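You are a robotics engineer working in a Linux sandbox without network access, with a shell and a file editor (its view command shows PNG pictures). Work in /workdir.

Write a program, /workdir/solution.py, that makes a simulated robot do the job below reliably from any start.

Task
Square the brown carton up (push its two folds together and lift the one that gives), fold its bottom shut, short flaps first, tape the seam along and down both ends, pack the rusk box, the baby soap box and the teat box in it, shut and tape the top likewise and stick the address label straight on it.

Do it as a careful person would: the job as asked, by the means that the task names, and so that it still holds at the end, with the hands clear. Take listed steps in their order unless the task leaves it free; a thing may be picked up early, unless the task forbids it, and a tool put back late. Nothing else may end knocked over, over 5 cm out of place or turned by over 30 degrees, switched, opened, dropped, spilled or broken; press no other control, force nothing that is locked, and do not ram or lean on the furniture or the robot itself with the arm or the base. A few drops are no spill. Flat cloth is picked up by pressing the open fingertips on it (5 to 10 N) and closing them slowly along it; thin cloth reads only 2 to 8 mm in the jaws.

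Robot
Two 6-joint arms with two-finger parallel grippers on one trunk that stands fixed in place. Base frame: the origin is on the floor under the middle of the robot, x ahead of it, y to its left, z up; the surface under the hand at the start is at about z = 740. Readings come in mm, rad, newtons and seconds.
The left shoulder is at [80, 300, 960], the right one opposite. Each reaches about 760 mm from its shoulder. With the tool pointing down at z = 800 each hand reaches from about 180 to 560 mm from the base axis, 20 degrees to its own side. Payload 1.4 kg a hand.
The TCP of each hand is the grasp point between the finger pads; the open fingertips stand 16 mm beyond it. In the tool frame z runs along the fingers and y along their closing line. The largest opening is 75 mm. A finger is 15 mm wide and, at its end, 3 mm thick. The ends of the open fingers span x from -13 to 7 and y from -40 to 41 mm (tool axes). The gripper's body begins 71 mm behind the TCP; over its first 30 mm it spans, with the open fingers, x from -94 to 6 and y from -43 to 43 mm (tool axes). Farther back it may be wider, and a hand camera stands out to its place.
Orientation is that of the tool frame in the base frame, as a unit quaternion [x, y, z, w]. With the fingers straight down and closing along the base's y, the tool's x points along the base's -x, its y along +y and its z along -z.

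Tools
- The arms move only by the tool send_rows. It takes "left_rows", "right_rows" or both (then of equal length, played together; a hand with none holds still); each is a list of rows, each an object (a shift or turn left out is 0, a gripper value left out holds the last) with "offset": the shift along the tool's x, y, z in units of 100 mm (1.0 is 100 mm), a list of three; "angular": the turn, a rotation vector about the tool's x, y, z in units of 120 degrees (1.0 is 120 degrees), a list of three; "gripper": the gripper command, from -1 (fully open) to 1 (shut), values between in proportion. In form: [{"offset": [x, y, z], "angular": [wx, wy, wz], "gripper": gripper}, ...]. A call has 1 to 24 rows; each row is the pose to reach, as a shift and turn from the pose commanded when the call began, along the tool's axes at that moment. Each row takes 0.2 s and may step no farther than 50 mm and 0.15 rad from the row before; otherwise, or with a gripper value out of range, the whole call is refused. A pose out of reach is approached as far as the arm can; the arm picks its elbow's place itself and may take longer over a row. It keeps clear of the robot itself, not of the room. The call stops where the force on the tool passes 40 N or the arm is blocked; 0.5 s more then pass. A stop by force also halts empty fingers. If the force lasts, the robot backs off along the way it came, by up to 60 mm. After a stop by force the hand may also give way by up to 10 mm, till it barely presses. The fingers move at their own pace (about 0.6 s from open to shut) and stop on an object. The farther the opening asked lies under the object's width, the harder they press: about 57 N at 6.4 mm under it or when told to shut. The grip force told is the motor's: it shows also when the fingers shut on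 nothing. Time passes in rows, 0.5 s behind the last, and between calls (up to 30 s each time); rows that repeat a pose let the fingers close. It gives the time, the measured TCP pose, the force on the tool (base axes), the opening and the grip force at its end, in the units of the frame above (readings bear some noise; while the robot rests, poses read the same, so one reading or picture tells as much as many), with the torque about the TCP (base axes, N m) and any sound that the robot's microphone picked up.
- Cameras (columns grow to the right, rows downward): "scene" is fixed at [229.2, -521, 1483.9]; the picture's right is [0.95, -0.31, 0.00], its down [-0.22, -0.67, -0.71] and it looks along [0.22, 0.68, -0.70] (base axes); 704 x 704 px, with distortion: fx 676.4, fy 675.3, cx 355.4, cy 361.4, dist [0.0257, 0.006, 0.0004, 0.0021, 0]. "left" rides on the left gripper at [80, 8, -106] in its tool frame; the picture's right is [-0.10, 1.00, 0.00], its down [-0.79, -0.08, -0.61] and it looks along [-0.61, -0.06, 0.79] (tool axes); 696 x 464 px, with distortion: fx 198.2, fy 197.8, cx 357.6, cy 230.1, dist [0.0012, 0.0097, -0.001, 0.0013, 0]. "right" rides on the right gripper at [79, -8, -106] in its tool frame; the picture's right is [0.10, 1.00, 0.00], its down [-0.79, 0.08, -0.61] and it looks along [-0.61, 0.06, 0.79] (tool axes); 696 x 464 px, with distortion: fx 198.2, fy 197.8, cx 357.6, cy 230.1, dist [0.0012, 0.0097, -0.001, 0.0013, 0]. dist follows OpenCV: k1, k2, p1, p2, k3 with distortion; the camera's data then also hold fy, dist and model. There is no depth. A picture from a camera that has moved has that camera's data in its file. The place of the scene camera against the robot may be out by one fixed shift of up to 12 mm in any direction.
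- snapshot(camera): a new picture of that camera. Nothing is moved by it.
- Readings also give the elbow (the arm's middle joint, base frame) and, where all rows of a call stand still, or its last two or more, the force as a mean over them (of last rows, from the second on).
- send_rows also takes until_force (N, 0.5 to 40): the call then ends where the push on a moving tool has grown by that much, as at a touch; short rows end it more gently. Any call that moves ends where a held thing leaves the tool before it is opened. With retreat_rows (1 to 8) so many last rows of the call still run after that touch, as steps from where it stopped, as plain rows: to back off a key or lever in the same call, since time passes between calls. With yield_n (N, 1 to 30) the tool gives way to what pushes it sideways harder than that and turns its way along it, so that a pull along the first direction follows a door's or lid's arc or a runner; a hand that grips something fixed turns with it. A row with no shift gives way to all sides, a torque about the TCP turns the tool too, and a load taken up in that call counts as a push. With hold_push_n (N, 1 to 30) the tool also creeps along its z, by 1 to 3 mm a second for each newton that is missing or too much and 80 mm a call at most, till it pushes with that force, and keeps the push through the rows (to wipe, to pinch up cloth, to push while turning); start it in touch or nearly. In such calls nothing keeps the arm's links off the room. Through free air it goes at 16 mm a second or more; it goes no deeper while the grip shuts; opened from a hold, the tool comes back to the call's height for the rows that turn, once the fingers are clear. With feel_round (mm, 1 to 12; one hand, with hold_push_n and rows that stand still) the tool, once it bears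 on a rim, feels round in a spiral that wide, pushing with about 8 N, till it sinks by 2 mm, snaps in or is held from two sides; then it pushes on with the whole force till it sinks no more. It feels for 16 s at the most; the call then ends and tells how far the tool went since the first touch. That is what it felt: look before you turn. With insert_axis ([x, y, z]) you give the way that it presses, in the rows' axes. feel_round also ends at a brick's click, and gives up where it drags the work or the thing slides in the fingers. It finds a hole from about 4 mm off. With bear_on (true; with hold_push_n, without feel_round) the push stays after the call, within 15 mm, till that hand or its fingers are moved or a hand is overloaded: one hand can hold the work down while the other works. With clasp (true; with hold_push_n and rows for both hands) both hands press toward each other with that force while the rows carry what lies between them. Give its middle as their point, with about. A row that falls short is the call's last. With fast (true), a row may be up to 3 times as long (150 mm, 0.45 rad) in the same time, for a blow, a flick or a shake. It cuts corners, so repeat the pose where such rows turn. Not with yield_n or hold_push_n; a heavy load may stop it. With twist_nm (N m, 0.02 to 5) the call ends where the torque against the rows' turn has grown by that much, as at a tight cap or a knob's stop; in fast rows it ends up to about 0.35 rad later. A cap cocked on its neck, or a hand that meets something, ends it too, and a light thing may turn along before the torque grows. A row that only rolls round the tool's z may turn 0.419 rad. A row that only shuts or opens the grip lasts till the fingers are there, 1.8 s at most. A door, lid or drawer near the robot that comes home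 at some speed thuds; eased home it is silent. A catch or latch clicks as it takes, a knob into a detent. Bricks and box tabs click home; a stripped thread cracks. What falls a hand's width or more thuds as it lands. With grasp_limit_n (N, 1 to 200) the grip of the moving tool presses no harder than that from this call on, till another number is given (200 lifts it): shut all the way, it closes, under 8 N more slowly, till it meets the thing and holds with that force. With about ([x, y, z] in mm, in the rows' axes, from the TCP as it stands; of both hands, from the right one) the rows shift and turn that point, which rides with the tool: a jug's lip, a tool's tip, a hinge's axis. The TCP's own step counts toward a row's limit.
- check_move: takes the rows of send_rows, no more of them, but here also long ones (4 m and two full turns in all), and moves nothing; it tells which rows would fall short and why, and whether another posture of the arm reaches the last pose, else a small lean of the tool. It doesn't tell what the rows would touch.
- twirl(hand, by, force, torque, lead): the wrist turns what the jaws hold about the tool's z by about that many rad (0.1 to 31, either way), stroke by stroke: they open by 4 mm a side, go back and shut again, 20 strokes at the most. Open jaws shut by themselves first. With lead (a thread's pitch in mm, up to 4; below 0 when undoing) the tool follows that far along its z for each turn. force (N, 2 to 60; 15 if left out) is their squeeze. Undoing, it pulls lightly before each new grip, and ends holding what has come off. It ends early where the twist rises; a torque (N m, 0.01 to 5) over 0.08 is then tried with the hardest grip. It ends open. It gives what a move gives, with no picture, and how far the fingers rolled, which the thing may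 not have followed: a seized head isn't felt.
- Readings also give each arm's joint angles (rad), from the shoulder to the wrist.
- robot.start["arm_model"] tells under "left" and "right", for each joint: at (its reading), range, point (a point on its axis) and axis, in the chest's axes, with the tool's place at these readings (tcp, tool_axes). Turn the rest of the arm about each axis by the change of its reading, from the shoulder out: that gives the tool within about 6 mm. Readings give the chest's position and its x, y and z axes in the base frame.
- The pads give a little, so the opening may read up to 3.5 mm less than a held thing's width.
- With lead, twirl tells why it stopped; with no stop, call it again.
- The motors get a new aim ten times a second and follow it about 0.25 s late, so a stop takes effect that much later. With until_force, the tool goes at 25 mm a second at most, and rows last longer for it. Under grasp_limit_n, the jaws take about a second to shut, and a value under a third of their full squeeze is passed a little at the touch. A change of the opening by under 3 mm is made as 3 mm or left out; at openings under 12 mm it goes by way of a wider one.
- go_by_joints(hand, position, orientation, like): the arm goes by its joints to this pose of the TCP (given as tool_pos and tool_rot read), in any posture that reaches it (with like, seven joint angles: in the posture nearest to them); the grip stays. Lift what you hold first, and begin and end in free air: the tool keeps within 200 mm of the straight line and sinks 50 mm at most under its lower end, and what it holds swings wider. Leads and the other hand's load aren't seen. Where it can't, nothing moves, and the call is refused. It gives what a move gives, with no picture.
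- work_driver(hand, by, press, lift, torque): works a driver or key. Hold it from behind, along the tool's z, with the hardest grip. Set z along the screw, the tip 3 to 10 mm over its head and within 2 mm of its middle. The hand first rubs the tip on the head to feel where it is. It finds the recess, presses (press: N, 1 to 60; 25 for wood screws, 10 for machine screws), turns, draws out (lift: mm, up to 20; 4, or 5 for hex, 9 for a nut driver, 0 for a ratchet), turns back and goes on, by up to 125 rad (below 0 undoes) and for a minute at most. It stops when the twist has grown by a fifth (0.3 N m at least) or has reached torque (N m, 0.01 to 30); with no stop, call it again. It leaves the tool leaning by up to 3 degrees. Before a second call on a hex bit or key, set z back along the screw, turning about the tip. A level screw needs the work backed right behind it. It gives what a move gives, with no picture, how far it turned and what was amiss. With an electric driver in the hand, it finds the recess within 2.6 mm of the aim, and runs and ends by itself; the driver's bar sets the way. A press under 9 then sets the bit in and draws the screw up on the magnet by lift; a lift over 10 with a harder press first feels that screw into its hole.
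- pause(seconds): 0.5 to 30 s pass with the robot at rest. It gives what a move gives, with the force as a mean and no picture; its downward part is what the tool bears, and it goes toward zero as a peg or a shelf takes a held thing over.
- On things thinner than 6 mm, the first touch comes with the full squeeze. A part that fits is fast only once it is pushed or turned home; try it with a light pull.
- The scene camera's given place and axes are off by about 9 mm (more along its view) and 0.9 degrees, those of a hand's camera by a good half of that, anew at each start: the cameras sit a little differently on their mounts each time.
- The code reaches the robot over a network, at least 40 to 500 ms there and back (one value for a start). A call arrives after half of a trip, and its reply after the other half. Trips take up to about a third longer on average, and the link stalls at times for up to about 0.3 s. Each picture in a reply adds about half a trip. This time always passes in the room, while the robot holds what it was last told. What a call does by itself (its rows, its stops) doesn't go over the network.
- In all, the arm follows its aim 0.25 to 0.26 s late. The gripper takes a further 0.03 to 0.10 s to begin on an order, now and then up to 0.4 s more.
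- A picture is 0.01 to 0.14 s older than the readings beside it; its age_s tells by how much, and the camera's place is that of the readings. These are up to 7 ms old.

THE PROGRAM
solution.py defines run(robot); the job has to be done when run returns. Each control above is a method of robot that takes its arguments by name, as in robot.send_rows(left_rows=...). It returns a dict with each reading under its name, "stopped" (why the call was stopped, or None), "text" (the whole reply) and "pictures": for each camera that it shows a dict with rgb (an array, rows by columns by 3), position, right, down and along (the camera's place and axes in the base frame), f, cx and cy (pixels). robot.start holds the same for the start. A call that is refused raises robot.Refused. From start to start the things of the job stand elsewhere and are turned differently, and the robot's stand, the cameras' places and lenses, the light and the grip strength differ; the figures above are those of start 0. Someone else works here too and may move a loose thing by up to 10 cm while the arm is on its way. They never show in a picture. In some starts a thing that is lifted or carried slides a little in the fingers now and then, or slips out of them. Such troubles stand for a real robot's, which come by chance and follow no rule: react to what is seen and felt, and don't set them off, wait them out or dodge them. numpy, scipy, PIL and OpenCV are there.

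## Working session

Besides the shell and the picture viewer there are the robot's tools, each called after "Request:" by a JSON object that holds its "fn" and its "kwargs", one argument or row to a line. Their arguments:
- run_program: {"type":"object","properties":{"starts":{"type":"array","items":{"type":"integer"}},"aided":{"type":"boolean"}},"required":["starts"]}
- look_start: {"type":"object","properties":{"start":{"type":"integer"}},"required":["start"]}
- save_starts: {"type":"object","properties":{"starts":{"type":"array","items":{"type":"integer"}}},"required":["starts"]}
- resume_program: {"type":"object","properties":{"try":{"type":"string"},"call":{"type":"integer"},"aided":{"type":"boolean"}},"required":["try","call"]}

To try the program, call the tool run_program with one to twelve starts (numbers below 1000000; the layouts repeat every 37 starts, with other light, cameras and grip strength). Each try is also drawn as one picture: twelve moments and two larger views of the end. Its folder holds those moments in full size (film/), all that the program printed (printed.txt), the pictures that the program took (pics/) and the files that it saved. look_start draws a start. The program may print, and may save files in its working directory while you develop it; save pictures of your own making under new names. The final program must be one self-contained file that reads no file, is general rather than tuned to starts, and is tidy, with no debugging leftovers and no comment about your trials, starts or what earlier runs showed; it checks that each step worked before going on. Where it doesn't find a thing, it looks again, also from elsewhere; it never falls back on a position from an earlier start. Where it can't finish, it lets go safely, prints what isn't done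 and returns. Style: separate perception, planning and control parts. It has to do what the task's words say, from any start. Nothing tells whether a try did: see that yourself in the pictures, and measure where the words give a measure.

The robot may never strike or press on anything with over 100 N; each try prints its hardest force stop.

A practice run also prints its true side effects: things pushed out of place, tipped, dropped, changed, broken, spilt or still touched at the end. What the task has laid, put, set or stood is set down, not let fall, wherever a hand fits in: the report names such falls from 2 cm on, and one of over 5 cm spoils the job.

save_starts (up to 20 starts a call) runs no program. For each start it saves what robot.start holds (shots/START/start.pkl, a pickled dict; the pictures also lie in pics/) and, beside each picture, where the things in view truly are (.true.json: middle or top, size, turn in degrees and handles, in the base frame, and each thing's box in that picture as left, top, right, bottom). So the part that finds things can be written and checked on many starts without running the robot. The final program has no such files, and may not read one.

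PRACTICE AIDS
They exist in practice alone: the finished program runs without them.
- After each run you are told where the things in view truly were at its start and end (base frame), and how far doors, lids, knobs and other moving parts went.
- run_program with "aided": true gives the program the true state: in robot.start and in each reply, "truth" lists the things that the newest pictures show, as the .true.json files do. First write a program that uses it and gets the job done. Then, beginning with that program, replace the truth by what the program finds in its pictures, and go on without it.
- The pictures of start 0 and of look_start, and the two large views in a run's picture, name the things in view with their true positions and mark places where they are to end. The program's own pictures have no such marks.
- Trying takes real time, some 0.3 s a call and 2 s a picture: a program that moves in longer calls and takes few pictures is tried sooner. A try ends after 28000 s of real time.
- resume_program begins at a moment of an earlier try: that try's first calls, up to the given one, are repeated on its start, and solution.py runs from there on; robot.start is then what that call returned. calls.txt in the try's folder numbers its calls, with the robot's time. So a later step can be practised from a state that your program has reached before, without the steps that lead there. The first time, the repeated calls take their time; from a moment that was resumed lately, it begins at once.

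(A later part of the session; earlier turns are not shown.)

```bash
cd /workdir && cat src/d_control.py; cat dev/harness.py
```

```text
# ----------------------------------------------------------------- control

PARKED = {LEFT: pose((330, 330, 960), down(0)), RIGHT: pose((380, -380, 930), down(0))}
MOST_WIND_UP = np.array([7, 7, 5, 2.8, 2.8, 1.0]) / JOINT_STIFFNESS


def in_steps(ways, step, turn):
    """Cuts the hands' ways, each a list of poses from where it is, into equally many steps of at most this length and turn."""
    paths = {hand: [] for hand in ways}
    for i in range(1, max(map(len, ways.values()))):
        legs = {hand: (way[min(i, len(way)) - 1], way[min(i, len(way) - 1)]) for hand, way in ways.items()}
        count = 1 + int(max(max(np.divide(gap(*leg), (step, turn))) for leg in legs.values()))
        for hand, leg in legs.items():
            paths[hand] += [between(*leg, (k + 1) / count) for k in range(count)]
    return paths


class Arms:
    """Moves both arms by poses in the base frame and keeps their readings."""

    def __init__(self, robot, room):
        self.robot, self.room = robot, room
        self.calibration = {hand: Calibration(hand) for hand in HANDS}
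        self.reading, self.read, self.angles, self.opening, self.heard = {}, {}, {}, {}, []
        self.adrift = set()
        self.absorb(robot.start)
        self.command, self.aim = dict(self.reading), dict(self.read)
        self.bias = {hand: np.zeros(6) for hand in HANDS}
        self.held = {}

    def absorb(self, reply):
        for hand in HANDS:
            if hand + "_tool_pos" in reply:
                self.reading[hand] = pose(reply[hand + "_tool_pos"], Rotation.from_quat(reply[hand + "_tool_rot"]).as_matrix())
                self.read[hand] = self.calibration[hand].true(self.reading[hand])
                self.angles[hand], self.opening[hand] = reply[hand + "_joint angles"], reply[hand + "_width"]
        self.heard += [line for line in reply.get("text", "").split("\n") if line.startswith("heard")]
        return reply

    def call(self, control, **arguments):
        try:
            return self.absorb(getattr(self.robot, control)(**arguments))
        except self.robot.Refused as refusal:
            raise Trouble(refusal) from None

    def recalibrate(self, hand, calibration):
        self.calibration[hand] = calibration
        self.read[hand], self.aim[hand] = calibration.true(self.reading[hand]), calibration.true(self.command[hand])

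    def rows(self, hand, path, opening):
        rows = []
        for T in path:
            step = inv(self.command[hand]) @ T
            rows.append({"offset": (step[:3, 3] / 100).tolist(), "angular": (rotvec(step[:3, :3]) / np.radians(120)).tolist()})
            if opening is not None and hand not in self.held:
                rows[-1]["gripper"] = float(np.clip(1 - opening / 37.5, -1, 1))
        return rows

    def play(self, paths, jaws=None, **options):
        """Sends each hand through its poses, one row each, going on after a row that falls only slightly short."""
        ways = {hand: [self.command[hand], *map(self.calibration[hand].command, path)] for hand, path in paths.items()}
        commands = in_steps(ways, 49, 0.148)
        while any(commands.values()):
            rows = {hand + "_rows": self.rows(hand, path[:24], (jaws or {}).get(hand)) for hand, path in commands.items()}
            reply = self.call("send_rows", **rows, **options)
            short = re.search(r"\w+ hand out of reach.*?row (\d+).*?short by ([\d.]+) mm and ([\d.]+) rad", reply["text"])
            if reply["stopped"] or short:
                self.adrift |= set(HANDS)
            if reply["stopped"] or short and (float(short[2]) > 3 or float(short[3]) > 0.06):
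                self.command, self.aim = dict(self.reading), dict(self.read)
                raise Trouble(reply["stopped"] or short[0])
            done = int(short[1]) if short else 24
            for hand, path in commands.items():
                self.command[hand], commands[hand] = path[:done][-1], path[done:]
                self.aim[hand] = self.calibration[hand].true(self.command[hand]) if commands[hand] else paths[hand][-1]

    def regain(self, hand):
        """After a stop the commanded pose is known only roughly; an absolute move in free air makes it exact again."""
        if hand in self.adrift:
            T = self.command[hand]
            with suppress(Trouble):
                self.call("go_by_joints", hand=hand, position=T[:3, 3].tolist(), like=list(self.angles[hand]),
                          orientation=Rotation.from_matrix(T[:3, :3]).as_quat().tolist())
                self.adrift.remove(hand)
            log('regain', hand, hand in self.adrift, change_from(T, self.reading[hand]).round(1))

    def lines(self, goals, step=25, turn=0.12, jaws=None, **options):
        """Straight moves of one hand or both through their lists of poses."""
        ways = {hand: [self.aim[hand]] + (way if isinstance(way, list) else [way]) for hand, way in goals.items()}
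        self.play(in_steps(ways, step, turn), jaws, **options)

    def line(self, hand, way, jaws=None, **options):
        self.lines({hand: way}, jaws={hand: jaws}, **options)

    def grip(self, hand, opening, **options):
        self.play({hand: [self.aim[hand]]}, {hand: opening}, **options)

    def take_up(self, hand, name, grip):
        """Notes that a thing now goes with a hand; grip is the hand's pose in the thing's frame."""
        width = min(self.opening[hand], SIZES[name][1])
        self.held[hand] = SimpleNamespace(name=name, grip=grip, origin=self.room.things.pop(name)[0], width=width)

    def load(self, hand):
        return load_balls(self.held[hand].name, self.held[hand].grip) if hand in self.held else ()

    def clearance(self, hand, opening=0):
        other = OTHER[hand]
        balls = {h: np.array([*hand_balls(max(self.opening[h], opening * (h == hand))), *self.load(h)]) for h in HANDS}
        return Clearance(hand, balls[hand], self.room.blocks(), arm_balls(other, joints(other, self.read[other]), balls[other]))

    def travel(self, hand, T, jaws=None, step=40, turn=0.14):
        """Takes a hand to a pose through free air, round whatever is in the way."""
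        if leeway(hand, T) < 0:
            raise Trouble(f"out of the {hand} arm's reach")
        self.regain(hand)
        if near(self.aim[hand], T, 1, 0.01):
            return
        way = plan_path(self.clearance(hand, jaws or 0), joints(hand, self.aim[hand]), joints(hand, T))
        path = []
        for a, b in zip(way, way[1:]):
            probe = tool_pose(hand, np.linspace(a, b, 11))
            count = 1 + int(10 * max(max(np.divide(gap(A, B), (step, turn))) for A, B in zip(probe, probe[1:])))
            path += [*tool_pose(hand, np.linspace(a, b, count + 1)), tool_pose(hand, b)][1:]
        self.bias[hand] = np.zeros(6)
        self.play({hand: path[:-1]}, {hand: jaws})
        self.regain(hand)

    def park(self, hand):
        self.travel(hand, PARKED[hand], jaws=0)

    def withdraw(self, hand):
        """Takes a hand out of touch, along its fingers or upward, whichever leaves it more room."""
        def room(end):
            return sum(min(margin(hand, [between(T, end, f)], self.room.blocks(), self.load(hand)), 20) for f in (0.3, 0.6, 1))

        T = self.read[hand]
        best = max((T, backed(T, 45), raised(T, 45), raised(backed(T, 30), 30)), key=room)
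        self.line(hand, [T, T, best], jaws=max(self.opening[hand] + 12, 20) * (self.opening[hand] > 1), step=8)

    def leaning(self, hand, T, loads=()):
        """The aim that puts the soft arm at T while it exerts the loads."""
        q = joints(hand, T)
        if leeway(hand, T) < -0.1:
            raise Trouble(f"out of the {hand} arm's reach")
        return tool_pose(hand, q + np.clip(wind_up(hand, q, loads) + self.bias[hand], -MOST_WIND_UP, MOST_WIND_UP))

    def servo(self, hand, T, loads=(), along=None, within=4.0, tries=2, step=6, turn=0.06):
        """Moves to T under the expected loads and makes up for what the joints give way; tells the miss."""
        for _ in range(tries):
            self.lines({hand: self.leaning(hand, T, loads), **(along or {})}, step, turn)
            error = joints(hand, T) - joints(hand, self.read[hand])
            self.bias[hand] = np.clip(self.bias[hand] + 0.7 * error, -MOST_WIND_UP, MOST_WIND_UP)
            miss = np.linalg.norm(tip_of(T) - tip_of(self.read[hand]))
            if miss < within:
                break
        return miss

    def settle(self, hand, T):
        """Moves to T in free air and makes up for the height that the joints' friction leaves it off."""
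        self.line(hand, T, step=5)
        for _ in range(3):
            miss = T[2, 3] - self.read[hand][2, 3]
            if abs(miss) > 0.7:
                self.line(hand, raised(self.aim[hand], miss))

    def feel_down(self, hand, T, step=5):
        """Presses lightly on what is thought to lie under the tool at T; tells how much higher it is."""
        for depth in range(step, 16, step):
            self.line(hand, raised(T, -depth), step=5)
            found = tip_of(self.read[hand])[2] - tip_of(T)[2]
            if found + depth > 3.5:
                break
        return found

    def lift(self, hand, height):
        self.line(hand, eased(hand, raised(self.aim[hand], height)), step=15)

    def lower(self, hand, T):
        """Goes down to T, but no farther than till what the hand holds bears on something."""
        start = self.aim[hand]
        depth = start[2, 3] - T[2, 3]
        for height in [h for h in (40, 32, 24, 16, 8) if h < depth - 4] + [0]:
            self.line(hand, between(T, start, height / depth), step=10)
            if self.read[hand][2, 3] > self.aim[hand][2, 3] + 5:
                break
        log('lowered', height, round(self.read[hand][2, 3] - self.aim[hand][2, 3], 1))

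    def picture(self, camera):
        return self.call("snapshot", camera=camera)["pictures"][camera]
# ---- development harness (not part of the final program)
import os, sys, pickle, builtins, traceback
DRY = os.getcwd().startswith('/tmp/dry')
np.set_printoptions(precision=1, suppress=True, linewidth=200)
LOG = open('log.txt', 'w'); CALLS = open('who.txt', 'w')
def log(*a): builtins.print(*a, file=LOG, flush=True)
def ints(v): return str(np.round(v).astype(int).tolist()).replace(' ', '')
class Spy:
    def __init__(s, robot, n): s.r = robot; s.n = n; s.start = s.last = robot.start; s.Refused = robot.Refused; s.truth = {}; s.keep(robot.start)
    def keep(s, r):
        s.last = r; s.t = r.get('t', s.__dict__.get('t', 0))
        s.now = {t['name'].replace('brown carton ', ''): t for t in r.get('truth') or []}
        for k, t in s.now.items(): s.truth[k] = dict(t, t=s.t)
        return r
    def __getattr__(s, name):
        def call(**k):
            job = s.__dict__.get('job')
            if job and not DRY: os.makedirs('st', exist_ok=True); pickle.dump(state_of(job), open(f'st/{s.n}.pkl', 'wb'))
            s.n += 1; r = s.keep(getattr(s.r, name)(**k)); f = sys._getframe(); who = []
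            while f:
                if isinstance(f.f_locals.get('self'), Job) or f.f_code.co_name == 'trial': who.append(f'{f.f_code.co_name}:{f.f_lineno}')
                f = f.f_back
            builtins.print(s.n, f'{s.t:.0f}', name, *who[:2], r.get('stopped') or '', *[l for l in r.get('text', '').split('\n') if l.startswith('heard')], file=CALLS, flush=True)
            return r
        return call
def shot(job, cam, name):
    p = job.arms.picture(cam); a = job.arms
    if not DRY:
        pickle.dump(dict(p, read=dict(a.reading), opening=dict(a.opening), truth=a.robot.now), open(name + '.pkl', 'wb')); cv2.imwrite(name + '.png', p['rgb'][:, :, ::-1])
    return p
def true_carton(T, guess):
    if not ('left wall' in T and 'right wall' in T):
        c = T.get('brown carton')
        if not c: return None
        d = toward(c['yaw']); d = d * np.sign(d @ guess[:3, 0]); n = np.cross(Z, d); m = np.array(c['centre'])
        return pose(m + n * 76.75 * np.sign(n @ (guess[:3, 3] - m)), frame(Z, d))
    a, c = [np.array(T[k]['centre']) for k in ('left wall', 'right wall')]; d = toward(T['brown carton']['yaw']) if 'brown carton' in T else unit((c - a) * [1, 1, 0])
    return pose((a + c) / 2, frame(Z, d * np.sign(d @ guess[:3, 0])))
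def note(job, tag='', snap=None, cam='scene'):
    a = job.arms; s = a.robot
    if snap: shot(job, cam, snap)
    T = s.now; ab = lambda k: ''.join(w[0] for w in k.split()[:2]); out = []
    if DRY: T = {}
    for h in HANDS:
        F = a.push(h); e = tip_of(a.read[h]) - tip_of(a.aim[h])
        if np.linalg.norm(e) > 3: out.append(f'{h[0].upper()}e{ints(e)}F{ints(F)}')
    out += [f'w{a.opening[h]:.1f}' for h in HANDS if 'pinch' in str(tag)]
    out += [f"{ab(k)}={T[k]['now']:.0f}" for k in sorted(T) if ('flap' in k and abs(T[k]['now']) > 3) or k == 'left wall']
    c = T.get('brown carton')
    if c and job.room.carton and c['tilt'] > 60:
        C = job.room.carton.pose; D = true_carton(T, C)
        out.append(f"d{ints(app(inv(C), D[:3, 3]))} {wrap(facing(D) - facing(C)):.1f}deg t{c['tilt']}")
    elif c: out.append(f"{ints(c['centre'])} y{c['yaw']:.0f} t{c['tilt']}")
    log(f'[{s.t:.0f}] {tag}', *out, *a.heard[getattr(a, 'told', 0):]); a.told = len(a.heard)
def gun_note(job, w):
    a = job.arms; C = job.room.carton.pose; G = a.read[RIGHT] @ inv(a.held[RIGHT].grip); t = a.robot.now.get('blue tape gun')
    c = a.robot.now.get('brown carton'); log(f'[{a.robot.t:.0f}] {w} roller{ints(app(inv(C) @ G, ROLLER))} n{np.degrees(np.arctan2(-G[:3, 0] @ C[:3, 0], -G[2, 0])):.0f}', ints(C[:3, :3].T @ (t['centre'] - G[:3, 3])) if t else '', 'd' + ints(app(inv(C), true_carton(a.robot.now, C)[:3, 3])) if c else '', *[l[7:] for l in a.heard[getattr(a, 'told', 0):]]); a.told = len(a.heard)
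TN = {'stuck label': 'address label', 'label': 'address label', 'gun': 'blue tape gun', 'carton': 'brown carton'}
def vision_miss(eyes, name, T):
    if name != 'carton':
        t = T.get(TN.get(name, name)); C = eyes.pose_of(name)
        return t and f"{ints(C[:3, 3] - t['centre'])}{wrap(heading(C[:3, 0]) - t['yaw'] + 90 * ('label' in name), 180):.0f}"
    P = np.array([b[0][:3, 3] for b in eyes.room.carton.panels()]); e = {}
    for k, t in T.items():
        if k == 'brown carton' or 'wall' in k or 'flap' in k:
            Q = P[::3] if 'flap' not in k else np.delete(P, slice(0, 12, 3), 0); d = Q - t['centre']; e[k] = d[np.linalg.norm(d, axis=1).argmin()]
    if e: m = np.median([*e.values()], 0); return f"{ints(m)}~{max(np.linalg.norm(v - m) for v in e.values()):.0f}"
def sight_note(eyes, view, name, fits): eyes.fits.append([100 * f[2] for f in fits])
_sight = Eyes.sight
def noted_sight(eyes, views, name, span=0, turn=0, scatter=1):
    if DRY: return True
    r = eyes.arms.robot; eyes.fits = []
    for view in views: pickle.dump(dict(state_of(r.job), view={k: v for k, v in vars(view).items() if k not in ('rgb', 'tone')}, truth=view.truth, args=(name, span, turn)), open(f'v/{view.n}_{name[:4]}{span or ""}.pkl', 'wb'))
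    ok = _sight(eyes, views, name, span, turn, scatter); f = sys._getframe()
    while (not isinstance(f.f_locals.get('self'), Job) or f.f_code.co_name in ('reach_for', 'approach', 'pinch')) and f.f_code.co_name not in ('trial', 'survey'): f = f.f_back
    c = eyes.room.carton
    if span: log(f'@{view.n} {f.f_code.co_name} {view.hand[0]} {name[:4]}', ints(eyes.fits[0] if len(views) == 1 else [max(q) for q in eyes.fits]), vision_miss(eyes, name, r.now if len(views) == 1 else r.truth) if ok else 'NO', ints([c.skew, *c.flaps.values()]) if name == 'carton' and len(views) == 1 else '')
    return ok
def place_note(eyes, name, hand, q, ch):
    r = eyes.arms.robot; f = sys._getframe()
    while not isinstance(f.f_locals.get('self'), Job) or f.f_code.co_name in ('reach_for', 'pinch'): f = f.f_back
    if not DRY: log(f'@{r.n} glance {f.f_code.co_name} {hand[0]} {name[:4]}', ints(eyes.fits[-1]), ints(ch[:2]), vision_miss(eyes, name, r.now))
Eyes.fits = []
_view = Eyes.view
def noted_view(eyes, hand, target):
    v = _view(eyes, hand, target); r = eyes.arms.robot; v.n, v.truth = r.n, r.now
    if not DRY: os.makedirs('v', exist_ok=True); cv2.imwrite(f'v/{r.n}.png', v.rgb[:, :, ::-1])
    return v
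Eyes.view = noted_view
Eyes.sight = noted_sight
def state_of(job):
    d = {k: v for k, v in job.__dict__.items() if k not in ('room', 'arms', 'eyes')}
    if d.get('layout'): d['layout'] = {k: v for k, v in vars(d['layout']).items() if k != 'room'}
    return dict(job=d, things=job.room.things, carton=job.room.carton and job.room.carton.__dict__, aim=job.arms.aim, bias=job.arms.bias, held=job.arms.held, command=job.arms.command, errors={h: c.errors for h, c in job.arms.calibration.items()}, doubt=job.eyes.doubt)
def mark(job, name):
    n = job.arms.robot.n; log(f'== {name}: call {n} t {job.arms.robot.t:.0f}')
    pickle.dump(state_of(job), open(f'state_{n}.pkl', 'wb'))
def restore(job, st):
    job.__dict__.update(st['job']); job.room.things = st['things']; a = job.arms
    if st['job'].get('layout'): job.layout = Layout.__new__(Layout); vars(job.layout).update(st['job']['layout'], room=job.room)
    if st['carton']: job.room.carton = Carton(None, 0); job.room.carton.__dict__.update(st['carton'])
    a.bias, a.held, a.command = st['bias'], st.get('held', {}), dict(st.get('command', st['aim']))
    for h in HANDS: a.recalibrate(h, Calibration(h, st['errors'][h]) if 'errors' in st else a.calibration[h])
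    if 'doubt' in st: job.eyes.doubt = st['doubt']
def begin(robot, run=None, call=0):
    job = Job(Spy(robot, call))
    f = f'/workdir/runs/{run}/state_{call}.pkl'; job.arms.robot.job = job
    if not os.path.exists(f): f = f'/workdir/runs/{run}/st/{call}.pkl'
    if run and os.path.exists(f):
        restore(job, pickle.load(open(f, 'rb')))
    if DRY:
        if run: job.arms.robot.r.T = dict(job.arms.command); job.arms.read = dict(job.arms.aim)
        play = job.arms.play
        def checked(paths, jaws=None, **k):
            a = job.arms; n = max(map(len, paths.values())); w = {}; m = 9; keep = dict(a.read)
            for i in range(n):
                a.read.update({h: p[min(i, len(p) - 1)] for h, p in paths.items()})
                for h in paths:
                    op = dict(a.opening)
                    if (jaws or {}).get(h) is not None and i > 2: a.opening[h] = jaws[h]
                    c = a.clearance(h); a.opening = op; m = min(m, leeway(h, a.read[h]))
                    for nm, v in zip(c.names, c(joints(h, a.read[h]))[0]): w[h[0] + ':' + nm] = min(w.get(h[0] + ':' + nm, 99), v)
            a.read = keep; w = {k: round(float(v)) for k, v in w.items() if v < 8}
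            if w or m < .06:
                f = sys._getframe()
                while not isinstance(f.f_locals.get('self'), Job) and f.f_code.co_name != 'trial': f = f.f_back
                log(f'  ! {f.f_code.co_name}:{f.f_lineno} m{m:.2f} {w}')
            return play(paths, jaws, **k)
        job.arms.play = checked
    return job
def things6(job):
    for k, c, size, yaw in (('rusk box', (286, 178, 760), (125, 55, 40), -86), ('baby soap box', (391, 177, 756), (85, 55, 32), -88), ('teat box', (388, 361, 760), (90, 48, 40), 9), ('feeder', (546, 190, 777), (118, 120, 75), 0), ('label', (520, 190, 815), (114, 76, 1), 0), ('gun', (414, -451, 769), SIZES['gun'], -6)):
        job.room.things[k] = block(pose(c, rot(Z, yaw)), size)
    job.room.things['instructions'] = block(pose((712, -66, 872), rot(Y, 28)), (6, 420, 300))
def run(robot):
    try: trial(robot)
    except Exception as e: log("FAIL", repr(e), *[f"{f.name}:{f.lineno}" for f in traceback.extract_tb(e.__traceback__)[3:]])
def tumble_note(job, C):
    T = job.arms.robot.now
    if not DRY: log('    ', *[k + ints(app(inv(C), T[k]['centre'])) for k in ('left wall', 'right wall', 'back wall', 'brown carton') if k in T])
def things_true(job):
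    T = job.arms.robot.truth; l = T['address label']; T.setdefault('label feeder', dict(l, centre=np.add(l['centre'], 26 * toward(l['yaw'] + 90) - 38 * Z), size=(120, 118, 75)))
    for k, name in (('rusk box',) * 2, ('baby soap box',) * 2, ('teat box',) * 2, ('feeder', 'label feeder'), ('label', 'address label')):
        job.room.things[k] = block(pose(T[name]['centre'], rot(Z, T[name]['yaw'])), T[name]['size'])
    F = job.room.things['feeder'][0] @ pose((0, 0, 0), rot(Z, 90))
    job.room.things['instructions'] = block(F @ pose((166, -256, 95), rot(Y, 28)), (6, 420, 300))
    job.room.things['gun'] = block(F @ pose((-132, -650, -8)), SIZES['gun'])

def fold_note(job, F, tag):
    a = job.arms; T = a.robot.now; c = T.get('brown carton', {}); w = next((abs(T[k]['now'] - o) for k, o in (('left wall', 0), ('right wall', 0), ('back wall', 180)) if k in T), 0)
    log(f'[{a.robot.t:.0f}]', tag, f'L{ints(tip_of(a.read[LEFT]) - tip_of(fold_stop(F, 0, 0)))}F{ints(a.push(LEFT)[1:])}' if tag < 75 else '', f'Re{ints(tip_of(a.read[RIGHT]) - tip_of(fold_lift(F, tag)))}F{ints(a.push(RIGHT)[1:])}', f'w{w:.0f} t{c.get("tilt")}', ints(app(inv(F), c['centre'])) if c else '', c.get('yaw'))
def flat_true(job):
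    T = job.arms.robot.truth; c = T.get('brown carton')
    F = pose((*c['centre'][:2], TABLE), rot(Z, c['yaw'] + 90)) if c else pose((T['right wall']['centre'][0], T['right wall']['centre'][1] + 185, TABLE))
    job.room.carton = Carton(lying_pose(F, 2), True); job.room.carton.skew = 88.0
if DRY:
    def dry_discover(eyes, view, name):
        r = eyes.room; T = eyes.arms.robot.truth; at = lambda t, d=0: pose((*t['centre'][:2], TABLE), rot(Z, t['yaw'] + d)); F = at(T['brown carton'], 90)
        r.lay_out(name, F if name == 'carton' else at(T['address label'], 90) if name == 'label' else at(T[name]) if name in GOODS else F @ pose((63, -443, 0), rot(Z, 12))); return True
    Eyes.discover = dry_discover
    Eyes.learn = lambda *a: None
    Eyes.is_in_place = lambda *a: True

def stages(job, first='find', last='put'):
    S = steps_of(job); N = list(S); at = lambda w: next(i for i, n in enumerate(N) if re.search(w, n))
    for name in N[at(first):at(last) + 1]:
        if not job.attempt(name, S[name]): return log('FAIL gave up', name)
        mark(job, name)
def trouble_note(job, e):
    log(f'TROUBLE @{job.arms.robot.n}', str(e)[:150], *[f"{f.name}:{f.lineno}" for f in traceback.extract_tb(e.__traceback__)[1:]])
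    if not DRY: shot(job, 'scene', f'trouble{job.arms.robot.n}')
def grip_note(eyes, hand, q, grip):
    a = eyes.arms; h = a.held[hand]; t = next((v for k, v in a.robot.now.items() if k.endswith(h.name)), None); T = a.read[hand]
    e = lambda g: ints(T[:3, :3].T @ (t['centre'] - (T @ inv(g))[:3, 3])) if t and not DRY else ''
    c = change_from(np.eye(4), inv(grip) @ h.grip); eyes.fits.clear()
    log(f'@{a.robot.n} grip {h.name[:4]} q{100 * q:.0f} slide', ints(c[[0, 2, 4]]), 'miss', e(h.grip), '>', e(grip))

def tape_note(eyes, view, cover):
    if not DRY: log(f'@{view.n} tape {view.hand[0]} {cover:.2f}')
def push(self, hand):
    """The force that the fingertips exert, reckoned from how far the joints trail their aims."""
    q = joints(hand, self.read[hand])
    weight = 1 / np.array([1, 1, 1, 0.15, 0.15, 0.15])
    torque = (joints(hand, self.aim[hand]) - q) * JOINT_STIFFNESS
    return np.linalg.lstsq(jacobian(hand, q, tip_of(self.read[hand])) * weight[:, None], torque * weight, rcond=None)[0]


Arms.push = push
def layout_note(T, margins): log('place', margins.__name__[:4], ints(T[:2, 3]), round(facing(T)), ints(list(margins(T))))
```

```bash
cd /workdir && sed -n 420,667p src/g_job.py; cat src/h_run.py
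```

```text
            if sunk > 6 and not DRY or DRY and run > 20:
                beyond = abs(ahead) @ (END, 0, TOP) + np.sqrt(sunk * (2 * ROLLER_RADIUS - sunk))
                self.gun_offset += ((self.roller_place() - self.gun_offset) @ ahead - beyond) * ahead * (not DRY)
                return
        raise Trouble("the tape gun does not get over the carton's edge")

    def bring_gun(self):
        """Takes the tape gun to where the tape begins, and makes sure that it has not slid in the jaws on the way."""
        self.gun_offset, self.pull = np.zeros(3), 0.0
        self.take_gun(GUN_WORK_GRIP)
        before = self.eyes.gun_hub()
        self.arms.lift(RIGHT, 120)
        self.arms.travel(RIGHT, moved(self.gun_aim(*TAPE_STANDOFF), self.room.carton.pose[:3, :3] @ (12, 0, 30)))
        self.arms.line(RIGHT, self.gun_aim(*TAPE_STANDOFF), step=7)
        after = self.eyes.gun_hub()
        log('hub', (before & after).sum() / (before | after).sum())
        if not DRY and (before & after).sum() < 0.88 * (before | after).sum():
            raise Trouble("the tape gun has slid in the jaws")

    def tape_seam(self):
        arms, C = self.arms, self.room.carton.pose
        arms.line(RIGHT, self.gun_aim(seam_path(TAPE_START)[0] + 10 * X, 20), step=7)
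        self.roll_tape((TAPE_START, TAPE_START, -157, -142))
        self.roll_over_edge(-142)
        self.gun_offset += 5 * Z
        self.roll_tape((-122, -118, -105, -80, -40))
        self.room.carton.taped = True
        arms.line(LEFT, raised(seam_hold(C)[0], 50), step=10)
        arms.travel(LEFT, side_hold(C, 30), jaws=0)
        self.press(LEFT, side_hold(C), 12)
        note(self, "side")
        self.roll_tape((-40, 20, 70, 96))
        self.roll_over_edge(96)
        self.roll_tape((132, 140, 152, 166, TAPE_END))
        arms.heard.clear()
        arms.line(RIGHT, [self.gun_aim(*roller) for roller in TAPE_CUT], step=12)
        if not DRY and not any("snap" in sound for sound in arms.heard):
            raise Trouble("the tape did not part")
        arms.line(LEFT, side_hold(C, 40), step=10)

    def tumble(self, way, axle):
        """Clasps the carton between the fingertips, at both ends of an axle across it, and takes it along way(its pose)."""
        arms, carton, slack = self.arms, self.room.carton, 0.0
        normals = {hand: SIDE[hand] * Y for hand in HANDS}

        def aim(hand, C, out, push=0):
            T = C @ moved(touches[hand], normals[hand] * out)
            return arms.leaning(hand, T, [(-push * C[:3, :3] @ normals[hand], tip_of(T))])

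        for _ in range(3):
            before = carton.pose
            touches = {hand: best_touch(hand, wall_touches(before, axle, n), [before @ pose(20 * n), *way(before)],
                                        self.room.blocks(but=("carton",))) for hand, n in normals.items()}
            for hand in HANDS[::-1]:
                self.approach(hand, "carton", lambda: aim(hand, carton.pose, 20), 0, SHUT)
            if near(before, carton.pose, 12, 0.1):
                break
        arms.lines({hand: aim(hand, carton.pose, 2) for hand in HANDS}, step=8)
        for C in [carton.pose] * 2 + way(carton.pose):
            arms.lines({hand: aim(hand, C, slack, 9) for hand in HANDS}, step=10, turn=0.1)
            beyond = np.mean([normals[hand] @ (tip_of(inv(C) @ arms.read[hand]) - tip_of(touches[hand])) for hand in HANDS])
            slack += 0.7 * (beyond - slack) * (not DRY)
            carton.pose = C
            note(self, f"clasp {beyond:.0f}"); tumble_note(self, C)
            if slack < -14:
                raise Trouble("the carton is not between the hands")
        arms.lines({hand: aim(hand, C, slack + 2) for hand in HANDS}, step=4)
        arms.lines({hand: aim(hand, C, 22) for hand in HANDS}, step=10)

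    def find_tumbled(self):
        """Finds how far the carton has been turned; upside down it has the same outline as upright, but tape on top."""
        carton = self.room.carton
        for _ in range(3):
            before = carton.pose
            self.eyes.tell_apart([(settled(before, quarters), 0.0) for quarters in range(3)])
            if near(before, carton.pose, 40, 0.3):
                break
        if abs(carton.pose[2, 2]) > 0.5:
            carton.pose = settled(carton.pose, 0)
            carton.pose = settled(carton.pose, 0 if self.eyes.sees_tape(*TAPE_LINES[0]) else 2)

    def turn_over(self):
        """Two quarter turns, by way of the far short wall onto the taped bottom."""
        carton, onto_bottom = self.room.carton, partial(way_upright, self.layout.packing)
        if self.is_retry:
            self.find_tumbled()
        if carton.pose[2, 2] > 0.5:
            self.tumble(self.layout.way_to_packing, -10 * Z)
            carton.pose = settled(carton.pose, 1)
            self.eyes.find("carton", RIGHT, SHUT)
        if carton.pose[2, 2] > -0.5:
            self.tumble(onto_bottom, -28 * Z)
        elif not near(carton.pose, onto_bottom(carton.pose)[-1], 40, 0.3):
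            self.tumble(lambda C: [raised(C, 25), *onto_bottom(C)[-2:]], -28 * Z)
        carton.pose = settled(carton.pose, 2)
        self.arms.park(RIGHT)
        self.room.carton = Carton(self.eyes.find("carton", LEFT, SHUT) @ pose((0, 0, 0), rot(Y, 180)), False)

    def pick(self, name):
        """Lifts a box, first sliding it out where it is hemmed in or too far for an upright hand."""
        def checked_grip():
            T = self.eyes.pose_of(name)
            if not near(T, place, 16, 0.1) and layout.room_to_grip(name, T, grip) < 0:
                raise Trouble(f"the {name} has been moved to where the fingers have no room")
            return T @ grip

        def has_room(T):
            return layout.room_to_grip(name, T, layout.best_grip(name, T)) > (1 if self.is_retry else 4)

        layout, size = self.layout, GOODS[name]
        if not has_room(self.eyes.pose_of(name)) and not has_room(self.eyes.find(name, LEFT)):
            goal, point = layout.in_the_open(name)
            self.slide(name, goal, has_room, {LEFT: point}, 8)
        place = self.eyes.pose_of(name)
        grip = layout.best_grip(name, place)
        log('pick', name, grip[2, :2].round(2), round(layout.room_to_grip(name, self.eyes.pose_of(name), grip)))
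        self.reach_for(LEFT, name, checked_grip, 82, 75)
        self.shut_on(LEFT, name, size[1] - 1, 4 + size[2] * abs(grip[2, 1]), force=10)
        self.arms.take_up(LEFT, name, grip)
        self.arms.lift(LEFT, 80)

    def stow(self, name):
        """Sets the held box down in the carton."""
        arms, carton, way = self.arms, self.room.carton, stowing_way(name)
        self.reach_for(LEFT, "carton", lambda: eased(LEFT, carton.pose @ way[0]), 42, None, OPEN)
        way = [arms.aim[LEFT]] + [eased(LEFT, carton.pose @ T) for T in way[1:]]
        arms.line(LEFT, way[1:-1], step=15)
        arms.lower(LEFT, way[-1])
        note(self, "down", name.split()[0], "left")
        self.let_go(LEFT, carton.pose @ berth(name))
        arms.line(LEFT, way[::-1] + [eased(LEFT, raised(way[0], 42))], step=15)

    def pack(self, name):
        self.pick(name)
        self.stow(name)
        if (abs(inv(self.room.carton.pose) @ self.eyes.find(name, LEFT, here=True))[:2, 3] > (HALF_LENGTH, HALF_WIDTH)).any():
            raise Trouble(f"the {name} is not in the carton")

    def fold_end(self):
        """Folds the flaps that are not folded yet."""
        carton = self.room.carton
        goal = self.layout.bottom if carton.other_end_open else self.layout.top
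        for name in () if carton.other_end_open else GOODS:
            self.room.take_out(name)
        carton.flaps.update(carton.creased)
        for hand in (RIGHT, LEFT, RIGHT) if self.is_retry else (RIGHT,):
            self.arms.park(OTHER[hand])
            self.eyes.find("carton", hand, BENT if self.is_retry else OPEN)
        if carton.flaps["far short"] < FOLDED:
            near_is_open = carton.flaps["near short"] < FOLDED
            self.hold_far_short_flap(goal, not (carton.other_end_open and near_is_open))
            if near_is_open:
                self.carry(goal)
                self.fold_near_short_flap()
        if carton.flaps["far long"] < 20:
            self.fold_far_flaps()
        else:
            carton.let_spring()
            self.pinch(LEFT, long_pinch(carton.pose, "far long", carton.flaps["far long"]), 40)
        self.hand_over_far_long_flap()
        self.fold_near_long_flap()

    def is_taped(self):
        self.eyes.find("carton", LEFT, SHUT)
        for hand, line, normal in TAPE_LINES:
            self.arms.park(OTHER[hand])
            if not self.eyes.sees_tape(hand, line, normal):
                return False
        return True

    def tape_end(self):
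        if self.room.carton.taped and self.is_taped():
            return
        self.hold_seam()
        self.bring_gun()
        self.tape_seam()
        self.set_down(RIGHT, self.layout.gun_rest)
        if not self.is_taped():
            raise Trouble("the tape does not cover the seam and both ends")

    def peel_label(self):
        """After a stop it keeps hold and draws again, more slowly, since the glue has the fingers already."""
        way = peeling_way(self.eyes.pose_of("label"))
        try:
            self.arms.line(LEFT, way, step=7)
        except Trouble:
            self.arms.line(LEFT, way, step=3)

    def take_label(self):
        """Peels the label off its feeder, first sliding the carton out of the hand's way."""
        def has_room(C):
            return min(self.layout.labelling_margins(C)) > 5

        arms, C = self.arms, self.room.carton.pose
        arms.park(RIGHT)
        if not has_room(C):
            self.slide("carton", best_place(C, self.layout.labelling_margins, 25), has_room, LID_POINTS, 10, SHUT)
        self.reach_for(LEFT, "label", lambda: label_pinch(self.eyes.pose_of("label")), 50, 46)
        self.shut_on(LEFT, "label", 0, 2)
        note(self, "pinched label")
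        self.peel_label()
        if not DRY and self.eyes.looks_white("label", LEFT):
            raise Trouble("the label did not come off its feeder")
        arms.take_up(LEFT, "label", LABEL_GRIP)
        note(self, "peeled", "peeled", "left")

    def lay_label(self):
        """Lays the label down from its free end, where the right fingertips pin it while the left ones let go."""
        arms, carton = self.arms, self.room.carton
        for _ in range(2):
            self.approach(RIGHT, "carton", lambda: label_dab(carton.pose @ LABEL_SPOT @ pose(-50 * Y), 100, 60), 0, SHUT)
            S = carton.pose @ LABEL_SPOT
            arms.travel(LEFT, label_hold(S, 100))
        del arms.held[LEFT]
        note(self, "above", "above", "right")
        arms.line(LEFT, [label_hold(S, height) for height in (66, 50, 30, 14, 9)], step=6)
        note(self, "laid", "laid", "right")
        arms.line(RIGHT, label_dab(S, 45, 15))
        self.press(RIGHT, label_dab(S, 45), 6)
        arms.grip(LEFT, 14)
        arms.line(LEFT, [S @ pose(shift) @ LABEL_GRIP for shift in ((-19, 0, 9), (-60, 0, 14), (-80, 0, 60))], step=6)
        arms.park(LEFT)

    def stick_label(self):
        """Lays the label on the carton and dabs it on all over."""
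        arms, carton = self.arms, self.room.carton
        if LEFT in arms.held:
            self.lay_label()
        else:
            self.approach(RIGHT, "carton", lambda: label_dab(carton.pose @ LABEL_SPOT, 25, 60), 50, SHUT)
        S = carton.pose @ LABEL_SPOT
        for x in (25, 0, -25, -45):
            arms.line(RIGHT, [raised(arms.read[RIGHT], 14), label_dab(S, x, 14)], jaws=50)
            self.press(RIGHT, label_dab(S, x), 7)
        arms.line(RIGHT, label_dab(S, 0, 70))
        self.room.place("stuck label", S)
        if not near(self.eyes.find("stuck label", RIGHT), S, 30, 0.15):
            raise Trouble("the label is not straight on its spot")

    def move_gun(self, goal):
        self.take_gun(GUN_CARRY_GRIP)
        self.arms.lift(RIGHT, 55)
        self.set_down(RIGHT, goal)
        self.arms.park(RIGHT)

    def survey(self):
        self.eyes.survey(3 if self.is_retry else 1)
        self.layout = Layout(self.room)
def steps_of(job):
    return {"find the things": job.survey,
            "make room": job.make_room,
            "square the carton up": job.square_up,
            "stand it on its top": job.stand_on_top,
            "fetch the tape gun": lambda: job.move_gun(job.layout.gun_rest),
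            "fold the bottom": job.fold_end,
            "tape the bottom": job.tape_end,
            "turn the carton over": job.turn_over,
            **{f"pack the {name}": partial(job.pack, name) for name in GOODS},
            "fold the top": job.fold_end,
            "tape the top": job.tape_end,
            "take the label": job.take_label,
            "stick the label on": job.stick_label,
            "put the tape gun back": lambda: job.move_gun(job.layout.gun_home)}


def run(robot):
    job = Job(robot)
    to_do = steps_of(job)
    for what in list(to_do):
        if not job.attempt(what, to_do[what]):
            print("Not done: " + ", ".join(to_do))
            return
        del to_do[what]
    print("The carton is packed, taped and labelled.")
```

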